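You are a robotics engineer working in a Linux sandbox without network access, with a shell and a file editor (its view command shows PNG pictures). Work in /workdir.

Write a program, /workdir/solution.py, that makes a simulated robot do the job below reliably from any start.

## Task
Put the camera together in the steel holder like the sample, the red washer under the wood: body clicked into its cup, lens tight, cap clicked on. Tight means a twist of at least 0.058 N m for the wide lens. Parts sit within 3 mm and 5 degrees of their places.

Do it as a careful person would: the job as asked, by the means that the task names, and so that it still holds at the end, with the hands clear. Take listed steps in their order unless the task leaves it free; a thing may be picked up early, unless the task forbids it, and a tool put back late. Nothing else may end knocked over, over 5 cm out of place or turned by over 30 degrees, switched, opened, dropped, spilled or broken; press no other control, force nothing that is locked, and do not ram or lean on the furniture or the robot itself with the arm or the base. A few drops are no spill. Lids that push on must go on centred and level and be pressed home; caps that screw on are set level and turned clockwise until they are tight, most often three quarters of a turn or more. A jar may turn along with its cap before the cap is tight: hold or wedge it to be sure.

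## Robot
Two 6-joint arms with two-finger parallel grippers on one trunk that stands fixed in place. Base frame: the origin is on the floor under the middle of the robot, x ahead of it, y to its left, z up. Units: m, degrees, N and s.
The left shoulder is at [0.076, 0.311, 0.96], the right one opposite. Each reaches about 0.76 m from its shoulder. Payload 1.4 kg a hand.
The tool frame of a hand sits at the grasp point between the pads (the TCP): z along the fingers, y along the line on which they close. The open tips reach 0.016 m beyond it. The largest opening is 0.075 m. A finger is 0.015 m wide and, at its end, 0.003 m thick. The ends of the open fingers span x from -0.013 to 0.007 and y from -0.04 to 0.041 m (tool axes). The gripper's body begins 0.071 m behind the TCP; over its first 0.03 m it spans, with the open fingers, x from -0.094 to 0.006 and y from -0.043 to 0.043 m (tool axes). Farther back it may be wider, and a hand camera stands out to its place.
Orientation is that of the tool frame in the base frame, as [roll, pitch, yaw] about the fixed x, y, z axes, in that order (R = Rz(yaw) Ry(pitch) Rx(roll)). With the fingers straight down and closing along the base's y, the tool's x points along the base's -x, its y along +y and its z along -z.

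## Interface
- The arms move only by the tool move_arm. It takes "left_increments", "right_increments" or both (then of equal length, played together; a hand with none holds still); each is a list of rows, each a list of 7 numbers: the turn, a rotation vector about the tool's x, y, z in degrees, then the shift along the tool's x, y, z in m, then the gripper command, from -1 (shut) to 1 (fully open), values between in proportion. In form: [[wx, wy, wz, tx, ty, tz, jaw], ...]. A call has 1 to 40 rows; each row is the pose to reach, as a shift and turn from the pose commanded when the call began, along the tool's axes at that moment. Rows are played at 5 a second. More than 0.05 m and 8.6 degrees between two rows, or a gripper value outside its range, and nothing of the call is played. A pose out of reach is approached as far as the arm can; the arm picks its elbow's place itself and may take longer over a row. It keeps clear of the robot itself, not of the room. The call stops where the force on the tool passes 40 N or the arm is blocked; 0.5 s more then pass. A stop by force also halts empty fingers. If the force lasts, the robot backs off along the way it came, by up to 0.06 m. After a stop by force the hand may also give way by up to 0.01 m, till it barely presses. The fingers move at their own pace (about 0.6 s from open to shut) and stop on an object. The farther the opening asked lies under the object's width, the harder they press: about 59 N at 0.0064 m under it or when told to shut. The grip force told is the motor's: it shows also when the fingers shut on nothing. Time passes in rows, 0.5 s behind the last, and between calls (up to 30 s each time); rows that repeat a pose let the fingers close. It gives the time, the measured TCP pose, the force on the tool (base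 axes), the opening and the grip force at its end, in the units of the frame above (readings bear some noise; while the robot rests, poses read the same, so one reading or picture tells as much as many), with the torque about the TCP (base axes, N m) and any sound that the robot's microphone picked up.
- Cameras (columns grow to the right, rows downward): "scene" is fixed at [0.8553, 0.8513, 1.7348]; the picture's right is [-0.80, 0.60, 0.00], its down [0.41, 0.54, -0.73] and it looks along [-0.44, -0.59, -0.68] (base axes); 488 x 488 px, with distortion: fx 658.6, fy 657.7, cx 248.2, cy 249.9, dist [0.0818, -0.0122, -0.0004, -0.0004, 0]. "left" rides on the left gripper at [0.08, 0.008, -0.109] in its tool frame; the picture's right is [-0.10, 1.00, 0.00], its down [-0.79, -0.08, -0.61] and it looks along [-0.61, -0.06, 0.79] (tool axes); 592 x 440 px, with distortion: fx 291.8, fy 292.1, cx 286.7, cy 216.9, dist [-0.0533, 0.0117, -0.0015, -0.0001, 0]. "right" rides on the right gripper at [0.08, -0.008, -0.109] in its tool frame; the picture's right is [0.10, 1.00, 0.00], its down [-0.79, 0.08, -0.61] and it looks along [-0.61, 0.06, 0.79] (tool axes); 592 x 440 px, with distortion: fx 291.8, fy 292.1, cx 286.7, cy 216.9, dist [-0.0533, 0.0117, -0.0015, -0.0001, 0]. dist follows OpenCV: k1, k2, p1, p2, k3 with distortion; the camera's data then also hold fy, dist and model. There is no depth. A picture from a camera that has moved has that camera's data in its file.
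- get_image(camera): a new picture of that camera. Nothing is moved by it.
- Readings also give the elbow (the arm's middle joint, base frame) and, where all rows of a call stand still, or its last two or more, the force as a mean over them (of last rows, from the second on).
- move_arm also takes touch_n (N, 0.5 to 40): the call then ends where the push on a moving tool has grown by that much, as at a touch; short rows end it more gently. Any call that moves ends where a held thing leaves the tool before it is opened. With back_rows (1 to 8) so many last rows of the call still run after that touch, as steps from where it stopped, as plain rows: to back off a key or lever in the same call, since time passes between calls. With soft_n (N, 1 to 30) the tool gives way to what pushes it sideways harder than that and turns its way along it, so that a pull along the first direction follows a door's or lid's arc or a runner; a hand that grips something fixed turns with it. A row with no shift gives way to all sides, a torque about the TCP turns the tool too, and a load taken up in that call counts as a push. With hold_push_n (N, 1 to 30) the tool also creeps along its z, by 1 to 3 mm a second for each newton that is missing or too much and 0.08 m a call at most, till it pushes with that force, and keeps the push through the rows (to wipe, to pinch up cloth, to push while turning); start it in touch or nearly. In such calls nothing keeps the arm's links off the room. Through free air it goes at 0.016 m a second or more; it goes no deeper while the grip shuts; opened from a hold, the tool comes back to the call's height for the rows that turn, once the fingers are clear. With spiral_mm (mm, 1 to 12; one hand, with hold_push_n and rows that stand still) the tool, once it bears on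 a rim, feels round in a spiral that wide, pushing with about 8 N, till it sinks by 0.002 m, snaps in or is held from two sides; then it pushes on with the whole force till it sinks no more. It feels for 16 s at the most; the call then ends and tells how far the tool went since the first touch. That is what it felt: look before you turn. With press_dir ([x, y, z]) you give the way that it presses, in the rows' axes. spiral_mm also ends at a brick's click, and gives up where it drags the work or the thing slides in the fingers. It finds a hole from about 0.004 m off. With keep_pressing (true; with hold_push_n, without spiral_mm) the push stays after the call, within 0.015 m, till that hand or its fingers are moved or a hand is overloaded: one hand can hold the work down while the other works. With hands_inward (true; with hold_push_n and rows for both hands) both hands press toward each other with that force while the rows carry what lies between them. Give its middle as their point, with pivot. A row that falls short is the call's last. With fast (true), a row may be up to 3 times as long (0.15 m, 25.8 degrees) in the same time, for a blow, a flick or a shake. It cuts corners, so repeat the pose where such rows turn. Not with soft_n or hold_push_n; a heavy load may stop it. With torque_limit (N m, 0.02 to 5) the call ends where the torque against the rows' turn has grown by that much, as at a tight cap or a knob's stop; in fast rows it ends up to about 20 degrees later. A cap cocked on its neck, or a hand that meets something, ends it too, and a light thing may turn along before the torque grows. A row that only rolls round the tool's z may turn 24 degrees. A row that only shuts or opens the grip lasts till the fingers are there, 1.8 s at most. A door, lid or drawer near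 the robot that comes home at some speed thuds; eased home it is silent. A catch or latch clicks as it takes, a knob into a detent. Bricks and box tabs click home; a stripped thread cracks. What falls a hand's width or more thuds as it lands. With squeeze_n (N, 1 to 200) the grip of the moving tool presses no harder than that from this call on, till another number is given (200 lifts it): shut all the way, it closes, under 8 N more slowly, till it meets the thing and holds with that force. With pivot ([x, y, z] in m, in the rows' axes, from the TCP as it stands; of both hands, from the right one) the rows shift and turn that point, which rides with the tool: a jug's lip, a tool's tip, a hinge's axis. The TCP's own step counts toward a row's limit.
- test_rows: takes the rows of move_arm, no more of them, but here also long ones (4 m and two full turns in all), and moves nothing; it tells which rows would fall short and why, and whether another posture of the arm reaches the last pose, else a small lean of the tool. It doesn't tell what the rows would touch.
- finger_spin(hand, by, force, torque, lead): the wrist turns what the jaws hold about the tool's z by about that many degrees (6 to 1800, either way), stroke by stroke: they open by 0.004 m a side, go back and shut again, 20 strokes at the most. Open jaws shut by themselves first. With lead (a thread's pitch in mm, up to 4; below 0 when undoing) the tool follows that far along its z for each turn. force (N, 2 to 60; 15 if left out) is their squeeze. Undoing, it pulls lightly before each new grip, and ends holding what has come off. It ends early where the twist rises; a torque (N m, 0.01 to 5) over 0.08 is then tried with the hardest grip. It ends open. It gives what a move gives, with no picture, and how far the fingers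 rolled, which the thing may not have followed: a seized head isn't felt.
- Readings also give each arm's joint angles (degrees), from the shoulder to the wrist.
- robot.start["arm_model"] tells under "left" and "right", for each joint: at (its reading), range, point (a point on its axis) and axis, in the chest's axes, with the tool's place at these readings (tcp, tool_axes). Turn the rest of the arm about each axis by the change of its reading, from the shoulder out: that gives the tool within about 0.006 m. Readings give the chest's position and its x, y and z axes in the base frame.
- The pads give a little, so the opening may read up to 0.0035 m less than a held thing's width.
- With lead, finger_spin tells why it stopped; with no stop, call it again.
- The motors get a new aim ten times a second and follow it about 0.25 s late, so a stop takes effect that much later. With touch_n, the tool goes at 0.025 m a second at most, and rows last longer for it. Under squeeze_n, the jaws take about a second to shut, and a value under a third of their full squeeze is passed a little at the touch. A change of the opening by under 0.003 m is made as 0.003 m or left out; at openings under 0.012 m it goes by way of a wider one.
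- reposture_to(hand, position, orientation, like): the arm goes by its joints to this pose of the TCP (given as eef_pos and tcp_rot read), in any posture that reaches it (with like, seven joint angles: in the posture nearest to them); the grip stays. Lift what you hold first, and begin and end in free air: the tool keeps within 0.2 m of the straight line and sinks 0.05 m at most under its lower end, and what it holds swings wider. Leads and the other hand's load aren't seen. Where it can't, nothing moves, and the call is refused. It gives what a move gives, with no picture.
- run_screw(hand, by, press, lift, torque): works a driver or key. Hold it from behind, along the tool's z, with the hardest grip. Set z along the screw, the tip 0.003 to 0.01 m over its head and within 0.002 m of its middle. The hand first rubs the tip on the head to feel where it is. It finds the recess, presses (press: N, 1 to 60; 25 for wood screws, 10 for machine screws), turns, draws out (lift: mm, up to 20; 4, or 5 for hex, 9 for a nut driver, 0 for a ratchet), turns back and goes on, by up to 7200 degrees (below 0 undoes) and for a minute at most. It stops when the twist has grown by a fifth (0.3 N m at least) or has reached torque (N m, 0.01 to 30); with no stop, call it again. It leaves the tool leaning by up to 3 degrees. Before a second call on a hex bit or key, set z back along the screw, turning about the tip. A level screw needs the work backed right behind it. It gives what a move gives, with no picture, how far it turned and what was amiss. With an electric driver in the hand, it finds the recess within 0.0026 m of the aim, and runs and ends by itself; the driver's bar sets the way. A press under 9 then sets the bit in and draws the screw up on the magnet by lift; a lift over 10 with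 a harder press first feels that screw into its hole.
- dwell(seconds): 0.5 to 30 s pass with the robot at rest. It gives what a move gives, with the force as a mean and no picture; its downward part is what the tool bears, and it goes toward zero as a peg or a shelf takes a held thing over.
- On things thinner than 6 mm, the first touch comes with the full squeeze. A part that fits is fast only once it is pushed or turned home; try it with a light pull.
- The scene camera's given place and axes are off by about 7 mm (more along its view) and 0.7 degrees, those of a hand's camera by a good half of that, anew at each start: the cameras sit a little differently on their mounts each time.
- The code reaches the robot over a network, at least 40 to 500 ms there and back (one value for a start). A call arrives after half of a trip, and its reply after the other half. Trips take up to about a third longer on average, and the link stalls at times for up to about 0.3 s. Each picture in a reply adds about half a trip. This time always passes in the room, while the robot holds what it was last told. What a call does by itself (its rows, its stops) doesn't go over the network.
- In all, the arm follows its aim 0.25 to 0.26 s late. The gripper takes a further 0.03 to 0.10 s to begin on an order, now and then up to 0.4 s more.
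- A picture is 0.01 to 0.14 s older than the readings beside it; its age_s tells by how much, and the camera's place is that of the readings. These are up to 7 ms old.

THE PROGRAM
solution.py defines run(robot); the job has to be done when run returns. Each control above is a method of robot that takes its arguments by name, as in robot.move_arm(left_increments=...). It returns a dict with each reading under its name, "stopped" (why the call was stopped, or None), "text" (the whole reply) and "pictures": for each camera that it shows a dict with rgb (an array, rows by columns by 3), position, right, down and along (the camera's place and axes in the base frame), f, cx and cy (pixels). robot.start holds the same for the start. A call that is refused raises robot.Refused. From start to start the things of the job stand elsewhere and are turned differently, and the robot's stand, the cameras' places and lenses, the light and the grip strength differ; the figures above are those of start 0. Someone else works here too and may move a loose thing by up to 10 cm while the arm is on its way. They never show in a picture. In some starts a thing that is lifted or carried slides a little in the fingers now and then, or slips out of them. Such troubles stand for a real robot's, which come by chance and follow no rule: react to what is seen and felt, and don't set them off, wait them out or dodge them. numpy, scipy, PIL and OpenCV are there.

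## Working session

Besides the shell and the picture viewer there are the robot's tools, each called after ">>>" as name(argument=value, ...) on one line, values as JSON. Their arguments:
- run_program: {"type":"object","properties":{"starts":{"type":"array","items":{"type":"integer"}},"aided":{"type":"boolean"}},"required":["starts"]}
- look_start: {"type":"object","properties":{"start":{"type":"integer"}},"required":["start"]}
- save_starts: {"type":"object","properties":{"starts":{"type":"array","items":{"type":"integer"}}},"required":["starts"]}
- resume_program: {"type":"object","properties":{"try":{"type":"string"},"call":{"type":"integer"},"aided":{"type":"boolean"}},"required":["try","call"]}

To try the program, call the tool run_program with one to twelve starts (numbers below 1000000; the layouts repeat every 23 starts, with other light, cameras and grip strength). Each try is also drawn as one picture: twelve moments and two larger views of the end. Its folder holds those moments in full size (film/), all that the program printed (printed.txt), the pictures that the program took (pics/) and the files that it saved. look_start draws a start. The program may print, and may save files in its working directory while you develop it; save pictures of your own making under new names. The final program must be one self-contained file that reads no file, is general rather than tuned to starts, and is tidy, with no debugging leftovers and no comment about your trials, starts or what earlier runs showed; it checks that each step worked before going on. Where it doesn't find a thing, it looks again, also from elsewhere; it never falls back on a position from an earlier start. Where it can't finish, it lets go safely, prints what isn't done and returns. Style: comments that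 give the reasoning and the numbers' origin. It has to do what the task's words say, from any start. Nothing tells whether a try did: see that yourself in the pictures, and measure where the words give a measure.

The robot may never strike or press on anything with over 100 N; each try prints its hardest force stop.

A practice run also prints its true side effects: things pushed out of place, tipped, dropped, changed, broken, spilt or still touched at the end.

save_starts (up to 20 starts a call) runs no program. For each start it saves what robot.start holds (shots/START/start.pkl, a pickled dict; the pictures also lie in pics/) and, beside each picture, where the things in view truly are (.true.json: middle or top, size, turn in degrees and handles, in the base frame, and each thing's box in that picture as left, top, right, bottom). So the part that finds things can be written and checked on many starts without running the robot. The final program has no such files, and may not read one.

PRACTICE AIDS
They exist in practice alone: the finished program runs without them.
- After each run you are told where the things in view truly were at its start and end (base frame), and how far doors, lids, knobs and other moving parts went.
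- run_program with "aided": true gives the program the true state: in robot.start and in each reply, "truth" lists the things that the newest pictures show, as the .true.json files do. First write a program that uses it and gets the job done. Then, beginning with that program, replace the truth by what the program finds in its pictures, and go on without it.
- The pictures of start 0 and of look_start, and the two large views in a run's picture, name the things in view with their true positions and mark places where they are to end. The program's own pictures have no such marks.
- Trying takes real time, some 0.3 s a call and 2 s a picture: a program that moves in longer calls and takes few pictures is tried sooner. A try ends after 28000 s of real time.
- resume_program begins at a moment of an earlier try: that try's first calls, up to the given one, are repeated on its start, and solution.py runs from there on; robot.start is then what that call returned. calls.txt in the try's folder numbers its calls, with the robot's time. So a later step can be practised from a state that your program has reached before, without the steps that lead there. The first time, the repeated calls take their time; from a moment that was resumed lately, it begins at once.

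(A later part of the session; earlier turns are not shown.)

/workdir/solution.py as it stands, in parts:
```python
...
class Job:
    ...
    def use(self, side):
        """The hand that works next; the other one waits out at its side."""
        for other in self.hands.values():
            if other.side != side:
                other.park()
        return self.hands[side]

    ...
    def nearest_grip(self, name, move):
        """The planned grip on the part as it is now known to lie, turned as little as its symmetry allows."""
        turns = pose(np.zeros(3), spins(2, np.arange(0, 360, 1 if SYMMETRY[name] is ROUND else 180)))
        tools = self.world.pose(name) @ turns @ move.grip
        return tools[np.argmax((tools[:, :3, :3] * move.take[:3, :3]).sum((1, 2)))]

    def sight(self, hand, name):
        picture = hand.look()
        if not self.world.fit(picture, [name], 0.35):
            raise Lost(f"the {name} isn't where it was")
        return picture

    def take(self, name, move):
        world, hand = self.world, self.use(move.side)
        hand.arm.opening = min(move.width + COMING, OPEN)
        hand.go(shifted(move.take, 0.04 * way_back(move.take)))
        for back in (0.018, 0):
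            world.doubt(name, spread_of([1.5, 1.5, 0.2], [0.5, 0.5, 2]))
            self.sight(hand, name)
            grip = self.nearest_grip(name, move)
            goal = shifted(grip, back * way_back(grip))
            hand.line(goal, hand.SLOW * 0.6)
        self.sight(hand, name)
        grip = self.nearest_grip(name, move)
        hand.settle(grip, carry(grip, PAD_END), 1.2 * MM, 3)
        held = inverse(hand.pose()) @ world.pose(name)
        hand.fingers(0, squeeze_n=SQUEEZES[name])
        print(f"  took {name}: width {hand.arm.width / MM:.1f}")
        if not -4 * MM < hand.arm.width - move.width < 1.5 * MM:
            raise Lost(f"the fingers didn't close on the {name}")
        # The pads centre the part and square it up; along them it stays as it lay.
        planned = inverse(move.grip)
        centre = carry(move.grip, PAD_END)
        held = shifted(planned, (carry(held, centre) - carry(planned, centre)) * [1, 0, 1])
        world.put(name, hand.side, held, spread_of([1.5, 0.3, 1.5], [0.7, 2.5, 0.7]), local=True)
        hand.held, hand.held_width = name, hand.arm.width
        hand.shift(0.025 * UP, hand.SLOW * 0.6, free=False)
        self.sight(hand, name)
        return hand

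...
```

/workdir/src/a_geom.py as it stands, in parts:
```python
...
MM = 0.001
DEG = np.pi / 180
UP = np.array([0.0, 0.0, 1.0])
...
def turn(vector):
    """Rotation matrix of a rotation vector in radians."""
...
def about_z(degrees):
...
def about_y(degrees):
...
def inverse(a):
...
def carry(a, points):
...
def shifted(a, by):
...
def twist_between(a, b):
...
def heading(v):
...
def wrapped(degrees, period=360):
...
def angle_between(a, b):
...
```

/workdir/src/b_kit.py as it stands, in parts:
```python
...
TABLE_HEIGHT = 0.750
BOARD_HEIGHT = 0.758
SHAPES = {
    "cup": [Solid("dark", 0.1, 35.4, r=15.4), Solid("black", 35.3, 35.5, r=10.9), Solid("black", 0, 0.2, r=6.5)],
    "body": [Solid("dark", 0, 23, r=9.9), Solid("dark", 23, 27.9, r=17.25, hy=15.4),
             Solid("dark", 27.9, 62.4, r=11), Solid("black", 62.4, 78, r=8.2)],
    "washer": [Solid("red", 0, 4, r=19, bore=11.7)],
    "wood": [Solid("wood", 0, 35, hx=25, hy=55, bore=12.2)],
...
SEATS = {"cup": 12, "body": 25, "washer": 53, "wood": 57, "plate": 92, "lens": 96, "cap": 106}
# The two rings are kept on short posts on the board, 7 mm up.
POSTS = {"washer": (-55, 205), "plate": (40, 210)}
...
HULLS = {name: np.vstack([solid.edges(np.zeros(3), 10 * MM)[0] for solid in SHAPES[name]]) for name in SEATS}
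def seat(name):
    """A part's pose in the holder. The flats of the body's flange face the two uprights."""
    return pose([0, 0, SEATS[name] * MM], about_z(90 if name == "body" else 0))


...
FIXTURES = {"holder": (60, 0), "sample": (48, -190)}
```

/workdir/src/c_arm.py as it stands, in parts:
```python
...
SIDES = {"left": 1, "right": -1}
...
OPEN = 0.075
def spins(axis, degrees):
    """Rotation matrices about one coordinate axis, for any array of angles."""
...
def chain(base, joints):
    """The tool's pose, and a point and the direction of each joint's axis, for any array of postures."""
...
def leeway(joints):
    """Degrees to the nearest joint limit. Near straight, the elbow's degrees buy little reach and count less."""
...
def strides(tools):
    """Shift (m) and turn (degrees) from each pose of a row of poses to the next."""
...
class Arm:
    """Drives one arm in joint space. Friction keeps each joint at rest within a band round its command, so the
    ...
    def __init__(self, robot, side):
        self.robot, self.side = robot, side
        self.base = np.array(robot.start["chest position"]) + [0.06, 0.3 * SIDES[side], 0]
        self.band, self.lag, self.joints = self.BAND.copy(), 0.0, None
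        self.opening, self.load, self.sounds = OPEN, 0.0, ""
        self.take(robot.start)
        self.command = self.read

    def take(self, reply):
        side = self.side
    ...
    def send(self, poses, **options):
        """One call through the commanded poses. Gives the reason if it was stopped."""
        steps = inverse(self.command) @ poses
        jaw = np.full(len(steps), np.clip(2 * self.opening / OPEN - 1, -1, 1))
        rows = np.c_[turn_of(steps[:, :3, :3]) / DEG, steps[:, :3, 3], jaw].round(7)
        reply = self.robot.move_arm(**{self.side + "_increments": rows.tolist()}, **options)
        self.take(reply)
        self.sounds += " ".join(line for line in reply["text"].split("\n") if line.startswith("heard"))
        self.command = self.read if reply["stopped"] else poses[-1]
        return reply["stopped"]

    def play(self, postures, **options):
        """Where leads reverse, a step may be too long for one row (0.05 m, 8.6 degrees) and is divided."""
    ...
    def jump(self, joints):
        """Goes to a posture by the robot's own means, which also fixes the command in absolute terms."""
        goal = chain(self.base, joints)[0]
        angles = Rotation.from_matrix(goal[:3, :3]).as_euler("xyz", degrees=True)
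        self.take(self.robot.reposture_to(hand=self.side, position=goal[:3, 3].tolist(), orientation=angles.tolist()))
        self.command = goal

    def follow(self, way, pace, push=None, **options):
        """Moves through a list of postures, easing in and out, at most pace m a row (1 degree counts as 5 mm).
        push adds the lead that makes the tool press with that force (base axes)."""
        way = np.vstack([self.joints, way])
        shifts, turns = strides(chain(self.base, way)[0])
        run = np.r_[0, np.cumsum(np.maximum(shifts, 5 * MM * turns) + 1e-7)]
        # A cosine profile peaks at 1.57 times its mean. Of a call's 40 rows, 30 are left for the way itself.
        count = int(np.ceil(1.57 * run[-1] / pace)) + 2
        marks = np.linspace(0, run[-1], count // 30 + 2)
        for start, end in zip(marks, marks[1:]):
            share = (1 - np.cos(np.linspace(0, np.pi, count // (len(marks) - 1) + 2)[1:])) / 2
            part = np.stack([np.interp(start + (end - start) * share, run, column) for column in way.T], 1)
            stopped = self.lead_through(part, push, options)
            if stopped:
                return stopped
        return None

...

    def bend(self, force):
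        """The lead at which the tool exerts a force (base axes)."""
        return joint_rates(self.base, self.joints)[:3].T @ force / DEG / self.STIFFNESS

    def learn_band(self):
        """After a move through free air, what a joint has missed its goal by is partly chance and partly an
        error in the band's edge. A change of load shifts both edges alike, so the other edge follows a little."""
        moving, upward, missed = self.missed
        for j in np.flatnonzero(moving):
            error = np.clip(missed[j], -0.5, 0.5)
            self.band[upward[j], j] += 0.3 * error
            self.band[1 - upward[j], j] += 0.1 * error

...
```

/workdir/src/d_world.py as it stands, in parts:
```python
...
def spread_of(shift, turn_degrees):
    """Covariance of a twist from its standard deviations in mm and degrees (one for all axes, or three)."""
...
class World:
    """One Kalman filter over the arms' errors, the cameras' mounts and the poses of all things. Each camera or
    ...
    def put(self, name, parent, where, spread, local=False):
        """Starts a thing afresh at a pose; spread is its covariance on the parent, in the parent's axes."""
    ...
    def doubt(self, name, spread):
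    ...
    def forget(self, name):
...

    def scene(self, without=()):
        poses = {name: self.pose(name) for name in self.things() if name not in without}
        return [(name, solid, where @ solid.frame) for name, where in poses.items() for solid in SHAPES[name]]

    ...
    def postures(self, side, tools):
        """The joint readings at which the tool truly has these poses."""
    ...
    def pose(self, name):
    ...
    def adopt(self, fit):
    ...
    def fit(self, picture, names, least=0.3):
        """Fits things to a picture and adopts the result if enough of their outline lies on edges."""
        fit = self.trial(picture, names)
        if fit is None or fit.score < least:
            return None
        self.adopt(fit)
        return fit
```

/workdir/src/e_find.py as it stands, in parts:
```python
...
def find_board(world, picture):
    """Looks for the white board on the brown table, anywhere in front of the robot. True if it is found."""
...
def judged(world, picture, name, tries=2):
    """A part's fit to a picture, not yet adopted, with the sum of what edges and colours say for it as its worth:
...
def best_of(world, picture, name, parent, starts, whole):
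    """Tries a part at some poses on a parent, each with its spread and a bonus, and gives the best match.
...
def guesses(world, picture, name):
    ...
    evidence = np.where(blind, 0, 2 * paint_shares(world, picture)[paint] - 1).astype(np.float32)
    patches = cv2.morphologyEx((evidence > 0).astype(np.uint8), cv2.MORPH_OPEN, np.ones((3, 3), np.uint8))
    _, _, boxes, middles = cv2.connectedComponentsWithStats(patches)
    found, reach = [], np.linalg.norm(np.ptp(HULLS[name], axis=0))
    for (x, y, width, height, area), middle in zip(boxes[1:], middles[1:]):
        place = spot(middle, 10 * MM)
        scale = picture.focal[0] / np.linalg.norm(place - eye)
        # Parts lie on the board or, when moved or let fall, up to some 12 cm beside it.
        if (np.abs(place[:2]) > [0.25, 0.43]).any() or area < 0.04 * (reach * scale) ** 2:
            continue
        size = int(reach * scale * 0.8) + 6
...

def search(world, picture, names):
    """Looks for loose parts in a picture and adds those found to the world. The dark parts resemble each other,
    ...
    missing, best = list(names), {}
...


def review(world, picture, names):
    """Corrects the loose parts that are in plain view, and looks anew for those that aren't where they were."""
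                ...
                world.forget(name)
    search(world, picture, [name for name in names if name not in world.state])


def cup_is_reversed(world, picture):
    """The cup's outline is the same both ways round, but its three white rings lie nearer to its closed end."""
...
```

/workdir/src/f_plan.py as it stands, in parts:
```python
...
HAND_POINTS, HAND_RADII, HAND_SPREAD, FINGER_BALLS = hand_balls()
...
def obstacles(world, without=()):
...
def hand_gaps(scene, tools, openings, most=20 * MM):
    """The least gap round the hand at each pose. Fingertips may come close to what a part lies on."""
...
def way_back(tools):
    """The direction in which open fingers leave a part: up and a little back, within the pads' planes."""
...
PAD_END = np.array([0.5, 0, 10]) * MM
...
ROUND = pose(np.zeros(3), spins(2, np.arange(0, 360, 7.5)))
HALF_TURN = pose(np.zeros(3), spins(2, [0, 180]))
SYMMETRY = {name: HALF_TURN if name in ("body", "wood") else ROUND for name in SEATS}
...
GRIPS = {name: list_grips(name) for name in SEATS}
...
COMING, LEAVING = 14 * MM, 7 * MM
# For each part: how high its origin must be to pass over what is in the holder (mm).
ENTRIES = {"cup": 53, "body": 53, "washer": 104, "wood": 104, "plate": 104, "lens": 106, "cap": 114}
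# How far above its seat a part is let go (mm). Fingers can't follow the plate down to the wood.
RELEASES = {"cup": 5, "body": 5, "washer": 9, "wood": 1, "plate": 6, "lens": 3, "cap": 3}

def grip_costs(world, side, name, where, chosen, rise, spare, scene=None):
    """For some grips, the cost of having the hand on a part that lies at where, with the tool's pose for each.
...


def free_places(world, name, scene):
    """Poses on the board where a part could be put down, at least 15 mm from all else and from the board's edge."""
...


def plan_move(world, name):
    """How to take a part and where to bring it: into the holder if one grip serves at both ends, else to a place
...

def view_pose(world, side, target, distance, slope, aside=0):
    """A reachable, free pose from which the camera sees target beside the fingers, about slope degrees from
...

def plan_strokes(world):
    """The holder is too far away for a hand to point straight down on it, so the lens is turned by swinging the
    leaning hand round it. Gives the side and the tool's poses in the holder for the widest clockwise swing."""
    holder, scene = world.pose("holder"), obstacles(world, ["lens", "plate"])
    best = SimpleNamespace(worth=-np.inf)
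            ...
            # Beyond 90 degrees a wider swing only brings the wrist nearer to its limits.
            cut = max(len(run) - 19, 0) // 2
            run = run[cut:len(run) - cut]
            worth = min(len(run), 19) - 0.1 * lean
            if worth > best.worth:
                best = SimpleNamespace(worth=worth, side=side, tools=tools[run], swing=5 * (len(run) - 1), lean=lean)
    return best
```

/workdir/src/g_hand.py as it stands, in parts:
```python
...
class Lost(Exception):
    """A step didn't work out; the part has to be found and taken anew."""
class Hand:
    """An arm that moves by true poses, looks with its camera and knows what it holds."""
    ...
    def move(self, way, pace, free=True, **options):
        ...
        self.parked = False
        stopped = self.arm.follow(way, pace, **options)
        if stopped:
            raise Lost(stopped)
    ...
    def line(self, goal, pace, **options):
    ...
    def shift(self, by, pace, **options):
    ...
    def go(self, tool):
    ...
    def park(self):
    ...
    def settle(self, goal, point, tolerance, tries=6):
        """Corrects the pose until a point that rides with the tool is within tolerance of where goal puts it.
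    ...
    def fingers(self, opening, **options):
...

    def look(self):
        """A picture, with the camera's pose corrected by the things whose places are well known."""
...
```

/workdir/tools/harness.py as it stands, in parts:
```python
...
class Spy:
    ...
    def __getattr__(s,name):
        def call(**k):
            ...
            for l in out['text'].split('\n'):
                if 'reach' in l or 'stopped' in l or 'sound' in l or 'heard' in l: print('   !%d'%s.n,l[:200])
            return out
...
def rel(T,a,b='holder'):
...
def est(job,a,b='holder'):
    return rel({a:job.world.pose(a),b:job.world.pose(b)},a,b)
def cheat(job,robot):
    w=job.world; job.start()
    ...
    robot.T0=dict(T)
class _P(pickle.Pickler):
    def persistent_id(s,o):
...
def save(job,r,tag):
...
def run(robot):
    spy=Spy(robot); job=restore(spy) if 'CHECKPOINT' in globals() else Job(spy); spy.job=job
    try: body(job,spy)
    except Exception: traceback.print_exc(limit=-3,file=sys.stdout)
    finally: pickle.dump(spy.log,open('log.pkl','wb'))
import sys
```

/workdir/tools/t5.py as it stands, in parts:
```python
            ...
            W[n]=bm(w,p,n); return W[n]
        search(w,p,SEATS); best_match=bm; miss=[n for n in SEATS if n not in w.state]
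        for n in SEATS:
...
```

```bash
cd /workdir; export OMP_NUM_THREADS=1; python3 - <<'E'
p=open('src/f_plan.py').read()
a=p.index('def grip_costs'); b=p.index('def free_places')
p=p[:a]+'''def some(grips, chosen):
    return SimpleNamespace(tools=grips.tools[chosen], widths=grips.widths[chosen], costs=grips.costs[chosen])


def grip_costs(world, side, name, where, grips, rise, spare, scene=None):
    """For some grips, the cost of having the hand on a part that lies at where, with the tool's pose for each.
    The arm must also reach the pose raised by rise and the pose drawn back. Without a scene only reach counts."""
    tools = where @ SYMMETRY[name][:, None] @ grips.tools
    widths = np.broadcast_to(grips.widths, tools.shape[:2])
    # The fingers point no higher than level, the hand is over the table top, and the camera is ahead of
    # the robot's own bench, which ends at x = 0.17.
    lowest = (tools[..., 2, :3] @ HAND_POINTS[FINGER_BALLS:].T - HAND_RADII[FINGER_BALLS:]).min(-1) + tools[..., 2, 3]
    fine = (tools[..., 2, 2] < 0.15) & (lowest > TABLE_HEIGHT) & (tools[..., 0, :3] @ HAND_POINTS[-1] + tools[..., 0, 3] > 0.22)
    back = way_back(tools)
    room = leeway(world.postures(side, np.stack([shifted(tools[fine], by) for by in (0, 0.04 * back[fine], rise * UP)]))).min(0)
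    cost = np.full(fine.shape, np.inf)
    cost[fine] = np.where(room > 2, (8 / np.maximum(room, 2)) ** 2, np.inf)
    fine = np.isfinite(cost)
    if scene is not None and fine.any():
        tried = [(tools[fine], widths[fine])] + [(shifted(tools[fine], far * back[fine]), widths[fine] + spare)
                                                 for far in (0, 0.012, 0.025, 0.04)]
        gap = np.min([hand_gaps(scene, *each) for each in tried], 0)
        cost[fine] += np.where(gap > 1 * MM, (4 * MM / np.maximum(gap, 1 * MM)) ** 2, np.inf)
    best, columns = cost.argmin(0), np.arange(len(grips.widths))
    return cost[best, columns], tools[best, columns]


'''+p[b:]
a=p.index('def plan_move'); b=p.index('def view_pose')
p=p[:a]+'''def plan_move(world, name, held_by=None, width=0):
    """How to take a part, unless a hand holds it already, and where to bring it: into the holder if one grip
    serves at both ends, else to a place on the board from where a second grip, of either hand, does.
    None if there is no such way."""
    scene, here = obstacles(world, [name]), world.pose(name)
    goal = shifted(world.pose("holder") @ seat(name), RELEASES[name] * MM * UP)
    rise = (GATES[name][0] + 8 - SEATS[name] - RELEASES[name]) * MM
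    if held_by:
        grips = SimpleNamespace(tools=inverse(world.state[name])[None], widths=np.array([width]), costs=np.zeros(1))
        takes = {held_by: (np.zeros(1), world.pose(held_by)[None])}
    else:
        grips = GRIPS[name]
        takes = {side: grip_costs(world, side, name, here, grips, 0.025, COMING, scene) for side in SIDES}

    def move(side, chosen, costs, tools, final):
        costs = costs + takes[side][0][chosen] + grips.costs[chosen]
        k = chosen[costs.argmin()]
        return SimpleNamespace(cost=costs.min(), side=side, grip=grips.tools[k], width=grips.widths[k], final=final,
                               take=takes[side][1][k], put=tools[costs.argmin()])

    def fitting(side, among):
        # Reach and room count double in the holder, where the fine work is done.
        costs, tools = grip_costs(world, side, name, goal, among, rise, LEAVING, scene)
        return 2 * costs, tools

    def cheapest(costs):
        return np.argsort(costs)[:min(40, np.isfinite(costs).sum())]

    best = min((move(side, np.arange(len(grips.costs)), *fitting(side, grips), True) for side in takes), key=lambda m: m.cost)
    # Putting down and taking up again is a risk of its own.
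    detour = 15 if held_by else 6
    if best.cost < detour + 2:
        return best
    first, second = {side: cheapest(takes[side][0] + grips.costs) for side in takes}, {}
    for side in SIDES:
        costs = fitting(side, GRIPS[name])[0] + GRIPS[name].costs
        second[side] = some(GRIPS[name], cheapest(costs)), costs[cheapest(costs)]

    def by_way_of(place, cost, among):
        onward = [(grip_costs(world, side, name, place, later, 0.025, COMING, among)[0] + costs).min()
                  for side, (later, costs) in second.items() if len(costs)]
        # A part in the hand has to be put down somewhere, even if no way on is known from there.
        cost += detour + min(onward + [100 if held_by else np.inf]) + 3 * np.linalg.norm(place[:2, 3] - here[:2, 3])
        moves = []
        for side, chosen in first.items():
            if len(chosen) and np.isfinite(cost):
                costs, tools = grip_costs(world, side, name, place, some(grips, chosen), 0.025, LEAVING, among)
                moves.append(move(side, chosen, cost + costs, tools, False))
        return min(moves, key=lambda m: m.cost, default=SimpleNamespace(cost=np.inf))

    places, costs = free_places(world, name, scene)
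    bounds = np.array([by_way_of(place, cost, None).cost for place, cost in zip(places, costs)])
    for tried, i in enumerate(np.argsort(bounds)[:300]):
        if bounds[i] >= best.cost or (tried > 40 and not best.final):
            break
        best = min(best, by_way_of(places[i], costs[i], scene), key=lambda m: m.cost)
    return best if np.isfinite(best.cost) else None


'''+p[b:]
a=p.index('# For each part: how high its origin'); b=p.index('# How far above its seat')
p=p[:a]+'''# The heights (mm) of a part's origin at which it has to pass a narrow place on its way down: the uprights' tops,
# the pocket's rim, the cup's mouth, the thread's end, the barrel's shoulder, the pins' tips, the lens's bezel.
GATES = {"cup": (53, 24.3), "body": (53, 47.5), "washer": (104, 87.5), "wood": (104, 87.5, 74), "plate": (104,),
         "lens": (104,), "cap": (113,)}
'''+p[b:]
open('src/f_plan.py','w').write(p)

s=open('src/b_kit.py').read()
s=s.replace("# The two rings are kept",'''# What each part is centred by.
BEARERS = {"cup": "holder", "body": "cup", "washer": "body", "wood": "body", "plate": "body", "lens": "body", "cap": "lens"}
# The two rings are kept''')
s=s.replace('''    return pose([0, 0, SEATS[name] * MM], about_z(90 if name == "body" else 0))''','''    return pose([0, 0, SEATS.get(name, 0) * MM], about_z(90 if name == "body" else 0))''')
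open('src/b_kit.py','w').write(s)

s=open('src/d_world.py').read()
s=s.replace('''    def scene(self, without=()):''','''    def built(self):
        """The parts that sit in the holder."""
        return [name for name in SEATS if name in self.state and self.parent[name] == BEARERS[name]]

    def scene(self, without=()):''')
open('src/d_world.py','w').write(s)

s=open('src/g_hand.py').read()
a=s.index('    def look(self)')
s=s[:a]+'''    def holds(self):
        """Whether the fingers still press on the part they took."""
        return self.held is not None and abs(self.arm.width - self.held_width) < 4 * MM and self.arm.squeeze > 2

    def draw_back(self):
        self.shift(0.04 * way_back(self.pose()), self.SLOW, free=False)
        if self.arm.adrift:
            self.arm.jump(self.arm.joints + self.arm.band.mean(0))

    def look(self):
        """A picture, with the camera's pose corrected by the things whose places are well known."""
        world = self.world
        picture = world.picture(self.side)
        if not self.held and self.arm.width > 0.036:
            world.fit(picture, [self.side], 0.45)
        world.fit(picture, ["board", *FIXTURES, *world.built()])
        return picture
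'''
s=s.replace('''        stopped = self.arm.follow(way, pace, **options)
        if stopped:''','''        stopped = self.arm.follow(way, pace, **options)
        if stopped:''')
open('src/g_hand.py','w').write(s)

s=open('src/c_arm.py').read()
s=s.replace('''        self.command = self.read if reply["stopped"] else poses[-1]
''','''        # After a stop the command is about the measured pose, but only a jump makes it exactly known again.
        self.command, self.adrift = (self.read, True) if reply["stopped"] else (poses[-1], self.adrift)
''')
s=s.replace('''        self.command = self.read

''','''        self.command, self.adrift = self.read, True

''').replace('''        self.command = goal
''','''        self.command, self.adrift = goal, False
''')
s=s.replace('''    def learn_band(self):''','''    def press(self, force):
        """Presses straight down, briefly: the soft joints need a lead of 8 mm a newton, and a lead of over 0.1 m
        that lasts is taken for a blocked arm."""
        rest = self.joints + self.band.mean(0)
        return self.play([rest + self.bend(-share * force * UP) for share in np.array([1, 2, 3, 3, 2, 1, 0, 0]) / 3])

    def learn_band(self):''')
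a=s.index('    def follow(self'); b=s.index('    def bend(self')
s=s[:a]+'''    def follow(self, way, pace, **options):
        """Moves through a list of postures, easing in and out, at most pace m a row (1 degree counts as 5 mm)."""
        way = np.vstack([self.joints, way])
        shifts, turns = strides(chain(self.base, way)[0])
        run = np.r_[0, np.cumsum(np.maximum(shifts, 5 * MM * turns) + 1e-7)]
        # A cosine profile peaks at 1.57 times its mean. Of a call's 40 rows, 30 are left for the way itself.
        count = int(np.ceil(1.57 * run[-1] / pace)) + 2
        marks = np.linspace(0, run[-1], count // 30 + 2)
        for start, end in zip(marks, marks[1:]):
            share = (1 - np.cos(np.linspace(0, np.pi, count // (len(marks) - 1) + 2)[1:])) / 2
            part = np.stack([np.interp(start + (end - start) * share, run, column) for column in way.T], 1)
            stopped = self.lead_through(part, **options)
            if stopped:
                return stopped
        return None

    def lead_through(self, way, **options):
        steps = np.diff(np.vstack([self.joints, way]), axis=0)
        moving = np.abs(steps).sum(0) > 0.04
        # The first row takes up the slack, so that all joints set off together. Idle joints rest mid-band,
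        # and so do all once they have arrived: there they neither creep nor lean on anything.
        steps, way = steps[[0, *range(len(way)), -1, -1, -1]], np.vstack([self.joints, way, way[[-1, -1, -1]]])
        leads = np.where(moving, np.where(steps > 0, self.band[1], self.band[0]), self.band.mean(0))
        leads[-1] = self.band.mean(0)
        stopped = self.play(way + leads + self.bend(self.load * UP), **options)
        self.missed = moving, (steps[-1] > 0).astype(int), way[-1] - self.joints
        return stopped

'''+s[b:]
open('src/c_arm.py','w').write(s)

s=open('src/e_find.py').read()
s=s.replace("def search(world, picture, names):","def search(world, picture, names, least):").replace("< 1.15:\n            return","< least:\n            return")
s=s.replace("def review(world, picture, names):","def review(world, picture, names, least=1.15):").replace("if name not in world.state])\n","if name not in world.state], least)\n")
s=s.replace('''        if (np.abs(place[:2]) > [0.25, 0.43]).any() or area < 0.04 * (reach * scale) ** 2:''','''        # From beyond 0.45 m the smaller ones are under 20 px wide, too few to tell how they lie.
        if (np.abs(place[:2]) > [0.25, 0.43]).any() or area < 0.04 * (reach * scale) ** 2 or np.linalg.norm(place - eye) > 0.45:''')
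open('src/e_find.py','w').write(s)
E
sed -i 's/search(w,p,SEATS);/search(w,p,SEATS,1.15);/' tools/t5.py
cat > src/h_job.py <<'E'


# ---------------------------------------------------------------- the job

# Squeeze (N) on each part, and its weight (N), which the soft arm has to be led against.
SQUEEZES = {"cup": 25, "body": 50, "washer": 10, "wood": 50, "plate": 20, "lens": 20, "cap": 12}
WEIGHTS = {"cup": 0.2, "body": 0.4, "washer": 0, "wood": 1.0, "plate": 0.2, "lens": 0.15, "cap": 0}
# How far over its seat (mm) a part rests until it is clicked or screwed down.
PROUD = {"body": 1.5, "lens": 2.8, "cap": 0.6}
# Places on the board (m) to look at: side, x, y. The first four cover the board and the table just before it.
VIEWS = [("left", -0.08, 0.22), ("left", -0.07, 0.02), ("right", -0.07, -0.02), ("right", -0.08, -0.2),
         ("left", -0.12, 0.33), ("left", 0.06, 0.3), ("left", -0.14, 0.1), ("left", 0.07, 0.1),
         ("right", -0.14, -0.1), ("right", -0.12, -0.32), ("right", 0.07, -0.07), ("right", 0.04, -0.33)]
# How a held part may have slid between the pads since the last picture (mm, degrees): as a rule, and at worst.
CREPT, SLID = spread_of([0.7, 0.05, 0.7], [0.2, 1.5, 0.2]), spread_of([6, 0.3, 6], [2, 15, 2])


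class Stuck(Exception):
    """The job can't be carried on."""


class Job:
    def __init__(self, robot):
        self.world = World(robot, {side: Arm(robot, side) for side in SIDES})
        self.hands = {side: Hand(self.world, side) for side in SIDES}
        self.hand, self.done = self.hands["left"], []

    def use(self, side):
        """The hand that works next; the other one waits out at its side."""
        if side != self.hand.side:
            self.hand.park()
        self.hand = self.hands[side]
        return self.hand

    def loose(self):
        return [name for name in SEATS if name not in self.world.built() and name != self.hand.held]

    def heard_snap(self):
        return any("snap" in arm.sounds for arm in self.world.arms.values())

    def forget_sounds(self):
        for arm in self.world.arms.values():
            arm.sounds = ""

    # ------------------------------------------------------------ looking

    def survey(self):
        world = self.world
        for hand in self.hands.values():
            hand.arm.jump(hand.rest)
            hand.parked = True
        if not any(find_board(world, world.picture(camera)) for camera in ("scene", "scene", "left", "right")):
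            raise Stuck("the kit board is nowhere to be seen")
        for i, (side, x, y) in enumerate(VIEWS):
            if i < 4 or any(name not in world.state for name in SEATS):
                self.view(side, carry(world.pose("board"), [x, y, 0]), 0.28, 30)

    def view(self, side, target, distance, slope, aside=0, least=1.15):
        """Looks at a place, if that can be done, and brings all loose parts in sight up to date."""
        tool = view_pose(self.world, side, target, distance, slope, aside)
        if tool is not None:
            hand = self.use(side)
            hand.arm.opening = OPEN
            hand.go(tool)
            review(self.world, hand.look(), self.loose(), least)

    def locate(self, name, near):
        """Looks for a part round where it was last seen and then everywhere, the second time from other angles
        and with less asked of the match."""
        board, side = self.world.pose("board"), self.hand.side
        places = [(side, near)] + sorted(((side, carry(board, [x, y, 0])) for side, x, y in VIEWS),
                                         key=lambda view: np.linalg.norm(view[1] - near))
        for distance, slope, aside, least in [(0.26, 30, 0, 1.15), (0.2, 40, 30, 1.0), (0.3, 20, -30, 1.0)]:
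            for side, target in places:
                if name in self.world.state:
                    return
                self.view(side, target, distance, slope, aside, least)
        if name not in self.world.state:
            raise Stuck(f"the {name} is nowhere to be seen")

    def sight_held(self):
        """Measures how the part sits in the fingers."""
        world, name = self.world, self.hand.held
        if not self.hand.holds():
            raise Lost(f"the {name} has slipped out")
        picture = self.hand.look()
        world.doubt(name, CREPT)
        fit, cov = judged(world, picture, name), world.cov.copy()
        world.doubt(name, SLID)
        slid = judged(world, picture, name, 4)
        world.cov = cov
        fit = slid if slid.worth > fit.worth + 0.08 else fit
        trace("held", name, fit, slid)
        if fit.score < 0.25:
            raise Lost(f"the {name} can't be made out between the fingers")
        world.adopt(fit)

    def inspect(self, name):
        """After letting go over the holder: is the part down on its seat, perched above it, or gone?"""
        world, bearer = self.world, BEARERS[name]
        world.forget(name)
        picture = self.hand.look()
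        rest = shifted(inverse(seat(bearer)) @ seat(name), PROUD.get(name, 0) * MM * UP)
        starts = [(rest, spread_of([0.7, 0.7, 1], [1, 1, 3]), 0.1)]
        starts += [(shifted(rest, above * MM * UP), spread_of([3, 3, 4], [8, 8, 6]), 0)
                   for above in np.arange(4, GATES[name][0] - SEATS[name] + 5, 6)]
        best = best_of(world, picture, name, bearer, starts, whole=False)
        if best.worth < 0.6:
            trace("inspect", name, best)
            return
        off = twist_between(rest, best.where)
        trace("inspect", name, best, off)
        if np.linalg.norm(off[:3]) < 2.2 * MM and np.linalg.norm(off[3:5]) < 4 * DEG:
            world.put(name, bearer, best.where, spread_of(0.4, 0.7), local=True)
        else:
            world.put(name, "board", world.pose(bearer) @ best.where, spread_of(1.5, 3))

    # ------------------------------------------------------------ taking and putting

    def grip_on(self, name, move):
        """The planned grip on the part as it is now known to lie, turned as little as its symmetry allows."""
        turns = pose(np.zeros(3), spins(2, np.arange(0, 360, 1 if SYMMETRY[name] is ROUND else 180)))
        tools = self.world.pose(name) @ turns @ move.grip
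        return tools[np.argmax((tools[:, :3, :3] * move.take[:3, :3]).sum((1, 2)))]

    def take(self, name, move):
        """Comes in on the part in three steps with a look at each, and stops short if it no longer lies as planned."""
        world, hand = self.world, self.use(move.side)
        hand.arm.opening = min(move.width + COMING, OPEN)
        hand.go(shifted(move.take, 0.04 * way_back(move.take)))
        for back in (0.018, 0, None):
            picture = hand.look()
            if back:
                review(world, picture, [other for other in self.loose() if other != name])
            world.doubt(name, spread_of([1.5, 1.5, 0.3], [1, 1, 2]))
            fit = judged(world, picture, name)
            trace("take", name, fit)
            if fit.worth < 0.75:
                world.forget(name)
                review(world, picture, [name])
                raise Lost(f"the {name} isn't where it was")
            world.adopt(fit)
            if name == "cup" and cup_is_reversed(world, picture) > 0.1:
                world.put(name, "board", world.pose(name) @ pose([0, 0, SHAPES[name][0].high[2]], about_y(180)), spread_of(1, 2))
                raise Lost("the cup lies the other way round")
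            grip = self.grip_on(name, move)
            off = twist_between(move.take, grip)
            if np.linalg.norm(off[:3]) > 7 * MM or np.linalg.norm(off[3:]) > 7 * DEG:
                raise Lost(f"the {name} lies otherwise than was thought")
            if back is not None:
                hand.line(shifted(grip, back * way_back(grip)), 0.6 * hand.SLOW)
        hand.settle(grip, carry(grip, PAD_END), 1.2 * MM, 3)
        lay = inverse(hand.pose()) @ world.pose(name)
        hand.fingers(0, squeeze_n=SQUEEZES[name])
        # The pads give, so the width reads up to 3.5 mm short.
        if not -4 * MM < hand.arm.width - move.width < 1.5 * MM:
            raise Lost(f"the fingers didn't close on the {name}")
        # The pads centre the part and square it up; along them it stays as it lay.
        planned, centre = inverse(move.grip), carry(move.grip, PAD_END)
        held = shifted(planned, (carry(lay, centre) - carry(planned, centre)) * [1, 0, 1])
        world.put(name, hand.side, held, spread_of([1.5, 0.3, 1.5], [0.7, 2.5, 0.7]), local=True)
        hand.held, hand.held_width, hand.arm.load = name, hand.arm.width, WEIGHTS[name]
        hand.shift(0.025 * UP, 0.6 * hand.SLOW, free=False)
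        self.sight_held()

    def let_go(self):
        hand = self.hand
        hand.fingers(hand.arm.width + LEAVING + 1 * MM)
        hand.held, hand.arm.load = None, 0
        hand.draw_back()

    def still_fits(self, name, move):
        """Raises if the part has slid so far in the fingers that the move has to be planned anew."""
        off = self.world.state[name] @ move.grip
        axis = self.world.state[name][:3, 2]
        if np.linalg.norm(carry(off, PAD_END) - PAD_END) > 4 * MM or angle_between(axis, move.grip[2, :3]) > 6:
            raise Lost(f"the {name} has slid in the fingers")

    def put_down(self, name, move):
        world, hand = self.world, self.hand
        rest = move.put @ inverse(move.grip)
        hand.go(shifted(move.put, 0.025 * UP))
        self.sight_held()
        self.still_fits(name, move)
        hand.line(shifted(rest, 5 * MM * UP) @ inverse(world.state[name]), 0.6 * hand.SLOW)
        self.sight_held()
        hand.line(shifted(rest, -1 * MM * UP) @ inverse(world.state[name]), hand.CREEP, free=False)
        self.let_go()
        world.put(name, "board", rest, spread_of([3, 3, 0.5], [1, 1, 5]))
        review(world, hand.look(), [name])

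    def over_seat(self, name, height):
        """The tool's pose that puts the held part upright on its bearer's axis, its origin at height (mm)."""
        world, bearer = self.world, BEARERS[name]
        holder = world.pose("holder")
        part, stack = inverse(holder) @ world.pose(name), inverse(holder) @ world.pose(bearer)
        yaw = heading((turn(np.cross(part[:3, 2], UP)) @ part[:3, :3])[:, 0])
        if SYMMETRY[name] is HALF_TURN:
            yaw -= wrapped(yaw - heading(seat(name)[:3, 0]), 180)
        centre = stack[:3, 3] + stack[:3, 2] * (height * MM - stack[2, 3])
        return holder @ pose(centre, about_z(yaw)) @ inverse(world.state[name])

    def height_of(self, name):
        return (inverse(self.world.pose("holder")) @ self.world.pose(name))[2, 3] / MM

    def align(self, name, height, aside):
        """Looks and corrects in turn until the part is within 0.5 mm of the axis, or of a point beside it."""
        hand = self.hand
        for _ in range(3):
            self.sight_held()
            goal, before = shifted(self.over_seat(name, height), aside), hand.arm.joints
            hand.settle(goal, carry(goal, self.world.state[name][:3, 3]), 0.5 * MM)
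            if before is hand.arm.joints:
                break

    def put_in(self, name, move):
        world, hand = self.world, self.hand
        self.loosen_stack()
        top, bottom = GATES[name][0], SEATS[name] + RELEASES[name]
        hand.go(shifted(move.put, (top + 8 - bottom) * MM * UP))
        self.sight_held()
        self.still_fits(name, move)
        hand.line(self.over_seat(name, top + 3), hand.CREEP)
        self.align(name, top + 3, np.zeros(3))
        self.forget_sounds()
        for gate in GATES[name]:
            self.pass_gate(name, gate, max(gate - 6, bottom))
        hand.shift((bottom - self.height_of(name)) * MM * UP, hand.CREEP, free=False)
        if name == "body":
            self.click_body()
        self.let_go()
        self.loosen_stack()
        self.inspect(name)

    def loosen_stack(self):
        """The holder stands loose on the board, and each part has some play in it: a touch may have moved them."""
        self.world.doubt("holder", spread_of([0.7, 0.7, 0], [0, 0, 0.4]))
        for name in self.world.built():
            self.world.doubt(name, spread_of([0.25, 0.25, 0.05], [0.4, 0.4, 0.7] if name in ("cup", "body") else [0, 0, 0.7]))

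    def pass_gate(self, name, gate, below):
        """Lowers the part just past a narrow place. If it catches there, the soft arm merely rests on it; it is
        lifted and lined up again, then tried 0.8 mm to each side of where the pictures put the axis."""
        hand = self.hand
        for aside in np.array([(0, 0), (0, 0), (1, 0), (-1, 0), (0, 1), (0, -1), (1.5, 1.5), (-1.5, -1.5), (0, 0)]) * 0.8 * MM:
            hand.line(shifted(self.over_seat(name, below), [*aside, 0]), hand.CREEP, free=False)
            self.sight_held()
            trace("gate", name, gate, self.height_of(name))
            if self.height_of(name) < below + 2.5:
                return
            hand.shift((gate + 2.5 - self.height_of(name)) * MM * UP, hand.CREEP, free=False)
            self.loosen_stack()
            self.align(name, gate + 2.5, [*aside, 0])
        raise Lost(f"the {name} won't go in")

    # ------------------------------------------------------------ making parts fast

    def click_body(self):
        """The body is pressed while still in the grip, which guides it; its catch takes some 15 N."""
        self.hand.shift((SEATS["body"] - self.height_of("body")) * MM * UP, self.hand.CREEP, free=False)
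        for force in (18, 21, 24, 27, 30):
            if not self.heard_snap():
                self.hand.arm.press(force)
                trace("press", force)
        if self.heard_snap():
            self.done.append("body")

    def press_top(self, name, forces):
        """Presses on the middle of a part's top with the shut fingertips, harder each time, until it snaps."""
        world, tip = self.world, np.array([6, 0, 15.5]) * MM
        plan = plan_strokes(world, name)
        hand, axes = self.use(plan.side), (world.pose("holder") @ plan.tools[len(plan.tools) // 2])[:3, :3]

        def above(height):
            return pose(carry(world.pose(name), [0, 0, HULLS[name][:, 2].max() + height]) - axes @ tip, axes)

        hand.go(above(25 * MM))
        hand.fingers(0, squeeze_n=20)
        hand.look()
        hand.line(above(4 * MM), 0.6 * hand.SLOW)
        hand.look()
        hand.settle(above(4 * MM), carry(above(4 * MM), tip), 0.8 * MM)
        hand.line(above(0), hand.CREEP, free=False)
        for force in forces:
            if not self.heard_snap():
                hand.arm.press(force)
                trace("press", force)
        hand.draw_back()
        self.loosen_stack()
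        hand.fingers(OPEN)
        self.inspect(name)
        if self.heard_snap() and name in world.built():
            self.done.append(name)

    def tighten_lens(self):
        """Turns the lens clockwise stroke by stroke; its 1 mm thread takes about three turns. The stop at 0.08 N m
        is well over the 0.058 N m asked for. Should it be missed, the pads slip at about 0.16 N m."""
        world, plan = self.world, plan_strokes(self.world, "lens")
        hand, gap = self.use(plan.side), 2 * SHAPES["lens"][0].r + 10 * MM

        def arc():
            return shifted(world.pose("holder") @ plan.tools, world.pose("lens")[:3, 3] - carry(world.pose("holder"), seat("lens")[:3, 3]))

        hand.arm.opening, stops = gap, 0
        hand.go(shifted(arc()[0], 0.03 * way_back(arc()[0])))
        hand.look()
        hand.line(shifted(arc()[0], 3 * MM * UP), 0.6 * hand.SLOW)
        for _ in range(24):
            world.doubt("lens", spread_of([0.1, 0.1, 0.4], 0.1))
            self.loosen_stack()
            hand.look()
            tools = arc()
            hand.settle(tools[0], carry(tools[0], PAD_END), 0.8 * MM, 3)
            hand.fingers(0, squeeze_n=20)
            if not -4 * MM < hand.arm.width - 2 * SHAPES["lens"][0].r < 1.5 * MM:
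                raise Lost("the fingers didn't close on the lens")
            # One call for the whole stroke: the growth of the torque is counted from each call's start.
            stopped = hand.arm.follow(world.postures(hand.side, tools[1:]), 0.029, torque_limit=0.08)
            hand.fingers(gap)
            if stopped and "torque" not in stopped:
                raise Lost(stopped)
            trace("stroke", self.height_of("lens"), stopped)
            # A second stop in a row shows that the first wasn't a jolt.
            stops = stops + 1 if stopped else 0
            if stops == 2:
                break
            reached = np.argmax((tools[:, :3, :3] * hand.pose()[:3, :3]).sum((1, 2)))
            hand.move(world.postures(hand.side, tools[reached::-1]), hand.BRISK)
        hand.draw_back()
        world.doubt("lens", spread_of([0.1, 0.1, 1.5], 0.1))
        hand.look()
        trace("lens", self.height_of("lens"), stops)
        if stops == 2 and self.height_of("lens") < SEATS["lens"] + 1.6:
            self.done.append("lens")

    # ------------------------------------------------------------ one part after the other

    def advance(self, name):
        """The next step for a part, from whatever state it is in."""
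        world, hand = self.world, self.hand
        if name in world.built():
            if name == "lens":
                self.tighten_lens()
            elif name in PROUD:
                self.press_top(name, (4, 7, 10, 14, 18, 22) if name == "cap" else (18, 22, 26))
            else:
                self.done.append(name)
        elif name not in world.state:
            self.locate(name, self.last_seen)
        else:
            self.last_seen = world.pose(name)[:3, 3]
            move = plan_move(world, name, hand.held and hand.side, hand.held_width)
            trace("plan", name, move)
            if move is None:
                raise Stuck(f"there is no way to take the {name} from where it lies")
            if not hand.held:
                self.take(name, move)
                self.still_fits(name, move)
            (self.put_in if move.final else self.put_down)(name, move)

    def recover(self, name):
        """Gets the hand clear after a mishap. What it no longer holds has to be looked for again."""
        world, hand = self.world, self.hand
        hand.fingers(hand.arm.opening)
        if hand.holds():
            over_holder = np.linalg.norm((world.pose(name) - world.pose("holder"))[:2, 3]) < 30 * MM
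            hand.shift(max(GATES[name][0] + 8 - self.height_of(name), 0) * MM * over_holder * UP, hand.CREEP, free=False)
            return
        dropped, self.last_seen = hand.held, hand.pose()[:3, 3] * [1, 1, 0] + BOARD_HEIGHT * UP
        hand.fingers(max(hand.arm.opening, max(hand.arm.width, hand.held_width if dropped else 0) + LEAVING))
        hand.held, hand.arm.load = None, 0
        if dropped:
            world.forget(name)
        hand.draw_back()
        if dropped and np.linalg.norm(self.last_seen - world.pose("holder")[:3, 3]) < 60 * MM:
            self.loosen_stack()
            self.inspect(name)

    def install(self, name):
        self.last_seen = self.world.pose("board")[:3, 3]
        troubled = False
        for _ in range(16):
            try:
                if troubled:
                    troubled = False
                    self.recover(name)
                self.advance(name)
            except Lost as trouble:
                print(f"{name}: {trouble}")
                troubled = True
            if name in self.done and name in self.world.built() and not troubled:
                return
        raise Stuck(f"the {name} couldn't be fitted")
E
cat > src/z_main.py <<'E'


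def run(robot):
    job = Job(robot)
    try:
        job.survey()
        for name in SEATS:
            job.install(name)
    except Stuck as trouble:
        print("Not done:", trouble)
    job.hand.park()
E
python3 - <<'E'
p=open('/workdir/src/f_plan.py').read()
p=p.replace('def plan_strokes(world):','def plan_strokes(world, name):').replace('obstacles(world, ["lens", "plate"])','obstacles(world, [name, "lens", "plate"])')
p=p.replace("cut = max(len(run) - 19, 0) // 2\n            run = run[cut:len(run) - cut]","run = run[max(len(run) - 19, 0) // 2:][:19]").replace("worth = min(len(run), 19) - 0.1 * lean","worth = len(run) - 0.1 * lean").replace(", swing=5 * (len(run) - 1), lean=lean)",")")
open('/workdir/src/f_plan.py','w').write(p)
h=open('/workdir/tools/harness.py').read()
a=h.index('def cheat'); b=h.index('class _P')
h=h[:a]+'''LOG=[]
def trace(kind,*a):
    r=SPY[0]; job=r.job; w=job.world
    def f(x):
        if isinstance(x,SimpleNamespace):
            d=x.__dict__
            if 'final' in d: return '%s %s c%.1f w%.0f take(h%.0f l%.0f) put(h%.0f l%.0f)'%(x.side,'final' if x.final else 'relay',x.cost,x.width*1e3,heading(x.take[:3,2]),angle_between(x.take[:3,2],-UP),heading(x.put[:3,2]),angle_between(x.put[:3,2],-UP))
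            return '['+' '.join('%s%.2f'%(k[0],d[k]) for k in ('worth','score','in_sight') if k in d)+']'
        if isinstance(x,float): return '%.1f'%x
        if isinstance(x,np.ndarray) and x.shape==(6,): return str(np.r_[x[:3]*1e3,x[3:]/DEG])
        return str(x)[:60]
    t='%d %s %s'%(r.n,kind,' '.join(map(f,a)))
    n=a[0] if a and isinstance(a[0],str) else 'lens' if kind in('stroke','lens') else None
    if n in r.T and 'holder' in r.T and kind!='plan':
        t+=' T:'+rel(r.T,n)[len(n):]+(' E:'+est(job,n)[len(n):] if n in w.state else '')
    LOG.append(t)
SPY=[]
'''+h[b:]
h=h.replace("spy=Spy(robot);","spy=Spy(robot); SPY.append(spy);").replace("finally: pickle.dump(spy.log,open('log.pkl','wb'))","finally: pickle.dump(spy.log,open('log.pkl','wb')); open('trace.txt','w').write('\\n'.join(LOG)+'\\n')")
h=h.replace("if 'reach' in l or 'stopped' in l or 'sound' in l or 'heard' in l: print('   !%d'%s.n,l[:200])","""if 'reach' in l or 'stopped' in l or 'short' in l or 'heard' in l:
                    LOG.append('   !%d %s'%(s.n,l[:160]))
                    if 'torque grew' not in l and l!='heard: snap': print(LOG[-1][:100])""")
h=h.replace("import sys\n","import sys\n_print=print\ndef print(*a,**k):\n    _print(*a,**k); LOG.append('## %d '%SPY[0].n+' '.join(map(str,a)))\n")
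open('/workdir/tools/harness.py','w').write(h)
E
cat > tools/full.py <<'E'

def body(job,r):
    try:
        if 'board' not in job.world.state: job.survey(); save(job,r,'survey')
        for n in SEATS:
            if n in job.done: continue
            job.install(n); save(job,r,n)
    except Stuck as e: print('STUCK',e)
    job.hand.park()
    if r.T:
        r.get_image(camera='scene')
        for n in SEATS: LOG.append('END '+rel(r.T,n))
    print('done',len(job.done),'calls',r.n)
E
tools/build.sh tools/full.py
```

```text
1943 solution.py
```

>>> run_program(starts=[13], aided=true)

```text
start 13: the program ran to its end; ended at 2883 s after 1411 calls; force stops 6, the hardest at 40 N; side effects: none; picture: runs/025_start13/film.png
truly, at the start (base frame, m): grooved cup middle [0.437, -0.079, 0.776], turned 178.0 degrees; red washer middle [0.39, 0.215, 0.767], turned -90.0 degrees; door piece middle [0.347, -0.164, 0.775], turned 74.0 degrees; brass plate middle [0.485, 0.22, 0.767], turned -90.0 degrees; camera body middle [0.351, 0.031, 0.772], turned 97.0 degrees; wide lens middle [0.485, 0.302, 0.766], turned 81.0 degrees; lens cap middle [0.431, -0.017, 0.764], turned -95.0 degrees; camera sample middle [0.493, -0.18, 0.788], turned -90.0 degrees; white kit board middle [0.445, 0.01, 0.766], turned -90.0 degrees; camera holder middle [0.505, 0.01, 0.795], turned -90.0 degrees; left mouse button middle [0.587, 0.419, 0.763], turned to -0.0 degrees (shut 0.0, open 2.0); right mouse button middle [0.607, 0.432, 0.763], turned to -0.0 degrees (shut 0.0, open 2.0); computer mouse middle [0.612, 0.4, 0.762], turned 120.0 degrees; power bank middle [0.671, -0.356, 0.761], turned -20.0 degrees; left alt key middle [0.629, 0.554, 0.759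], slid to -0.0 (shut 0.0, open 0.002); space key middle [0.655, 0.5, 0.759], slid to -0.0 (shut 0.0, open 0.002)
truly, at the end (base frame, m): grooved cup middle [0.505, 0.01, 0.788], turned 73.0 degrees; red washer middle [0.448, 0.005, 0.772], turned -1.0 degrees; door piece middle [0.347, -0.164, 0.775], turned 74.0 degrees; brass plate middle [0.485, 0.22, 0.767], turned -90.0 degrees; camera body middle [0.505, 0.01, 0.823], turned 90.0 degrees; wide lens middle [0.485, 0.302, 0.766], turned 81.0 degrees; lens cap middle [0.43, -0.019, 0.764], turned -94.0 degrees; camera sample middle [0.493, -0.18, 0.788], turned -90.0 degrees
truly, parts that move: left mouse button turns from 0 (shut) to 2 (open) degrees: -0 at the start, -0 to -0 on the way, -0 at the end; right mouse button turns from 0 (shut) to 2 (open) degrees: -0 at the start, -0 to -0 on the way, -0 at the end; left alt key slides from 0 (shut) to 2 (open) mm: -0 at the start, -0 to -0 on the way, -0 at the end; space key slides from 0 (shut) to 2 (open) mm: -0 at the start, -0 to -0 on the way, -0 at the end; down arrow key slides from 0 (shut) to 2 (open) mm: -0 at the start, -0 to -0 on the way, -0 at the end; left arrow key slides from 0 (shut) to 2 (open) mm: -0 at the start, -0 to -0 on the way, -0 at the end; scroll wheel turns from 0 (shut) to 360 (open) degrees: -0 at the start, -0 to -0 on the way, -0 at the end; camera antenna turns from 0 (shut) to 90 (open) degrees: 1.3 at the start, 1.3 to 1.3 on the way, 1.3 at the end
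washer: the washer has slid in the fingers
washer: the washer won't go in
washer: the washer won't go in
washer: the washer won't go in
washer: the washer won't go in
washer: the washer won't go in
washer: the washer won't go in
washer: the washer won't go in
washer: the washer won't go in
washer: the washer won't go in
   !1398 stopped in row 14 (right hand): the force on the tool passed its limit at 40 N (the reading
washer: stopped in row 14 (right hand): the force on the tool passed its limit at 40 N (the readings are from after the stop); the commanded pose is now the measured one
   !1400 stopped in row 11 (right hand): the force on the tool passed its limit at 40 N (the reading
washer: stopped in row 11 (right hand): the force on the tool passed its limit at 40 N (the readings are from after the stop); the commanded pose is now the measured one
   !1402 stopped in row 9 (right hand): the force on the tool passed its limit at 40 N (the readings
washer: stopped in row 9 (right hand): the force on the tool passed its limit at 40 N (the readings are from after the stop); the commanded pose is now the measured one
   !1404 stopped in row 12 (right hand): the force on the tool passed its limit at 40 N (the reading
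washer: stopped in row 12 (right hand): the force on the tool passed its limit at 40 N (the readings are from after the stop); the commanded pose is now the measured one
   !1406 stopped in row 9 (right hand): the force on the tool passed its limit at 40 N (the readings
washer: stopped in row 9 (right hand): the force on the tool passed its limit at 40 N (the readings are from after the stop); the commanded pose is now the measured one
   !1408 stopped in row 8 (right hand): the force on the tool passed its limit at 40 N (the readings
washer: stopped in row 8 (right hand): the force on the tool passed its limit at 40 N (the readings are from after the stop); the commanded pose is now the measured one
STUCK the washer couldn't be fitted
done 2 calls 1411
```

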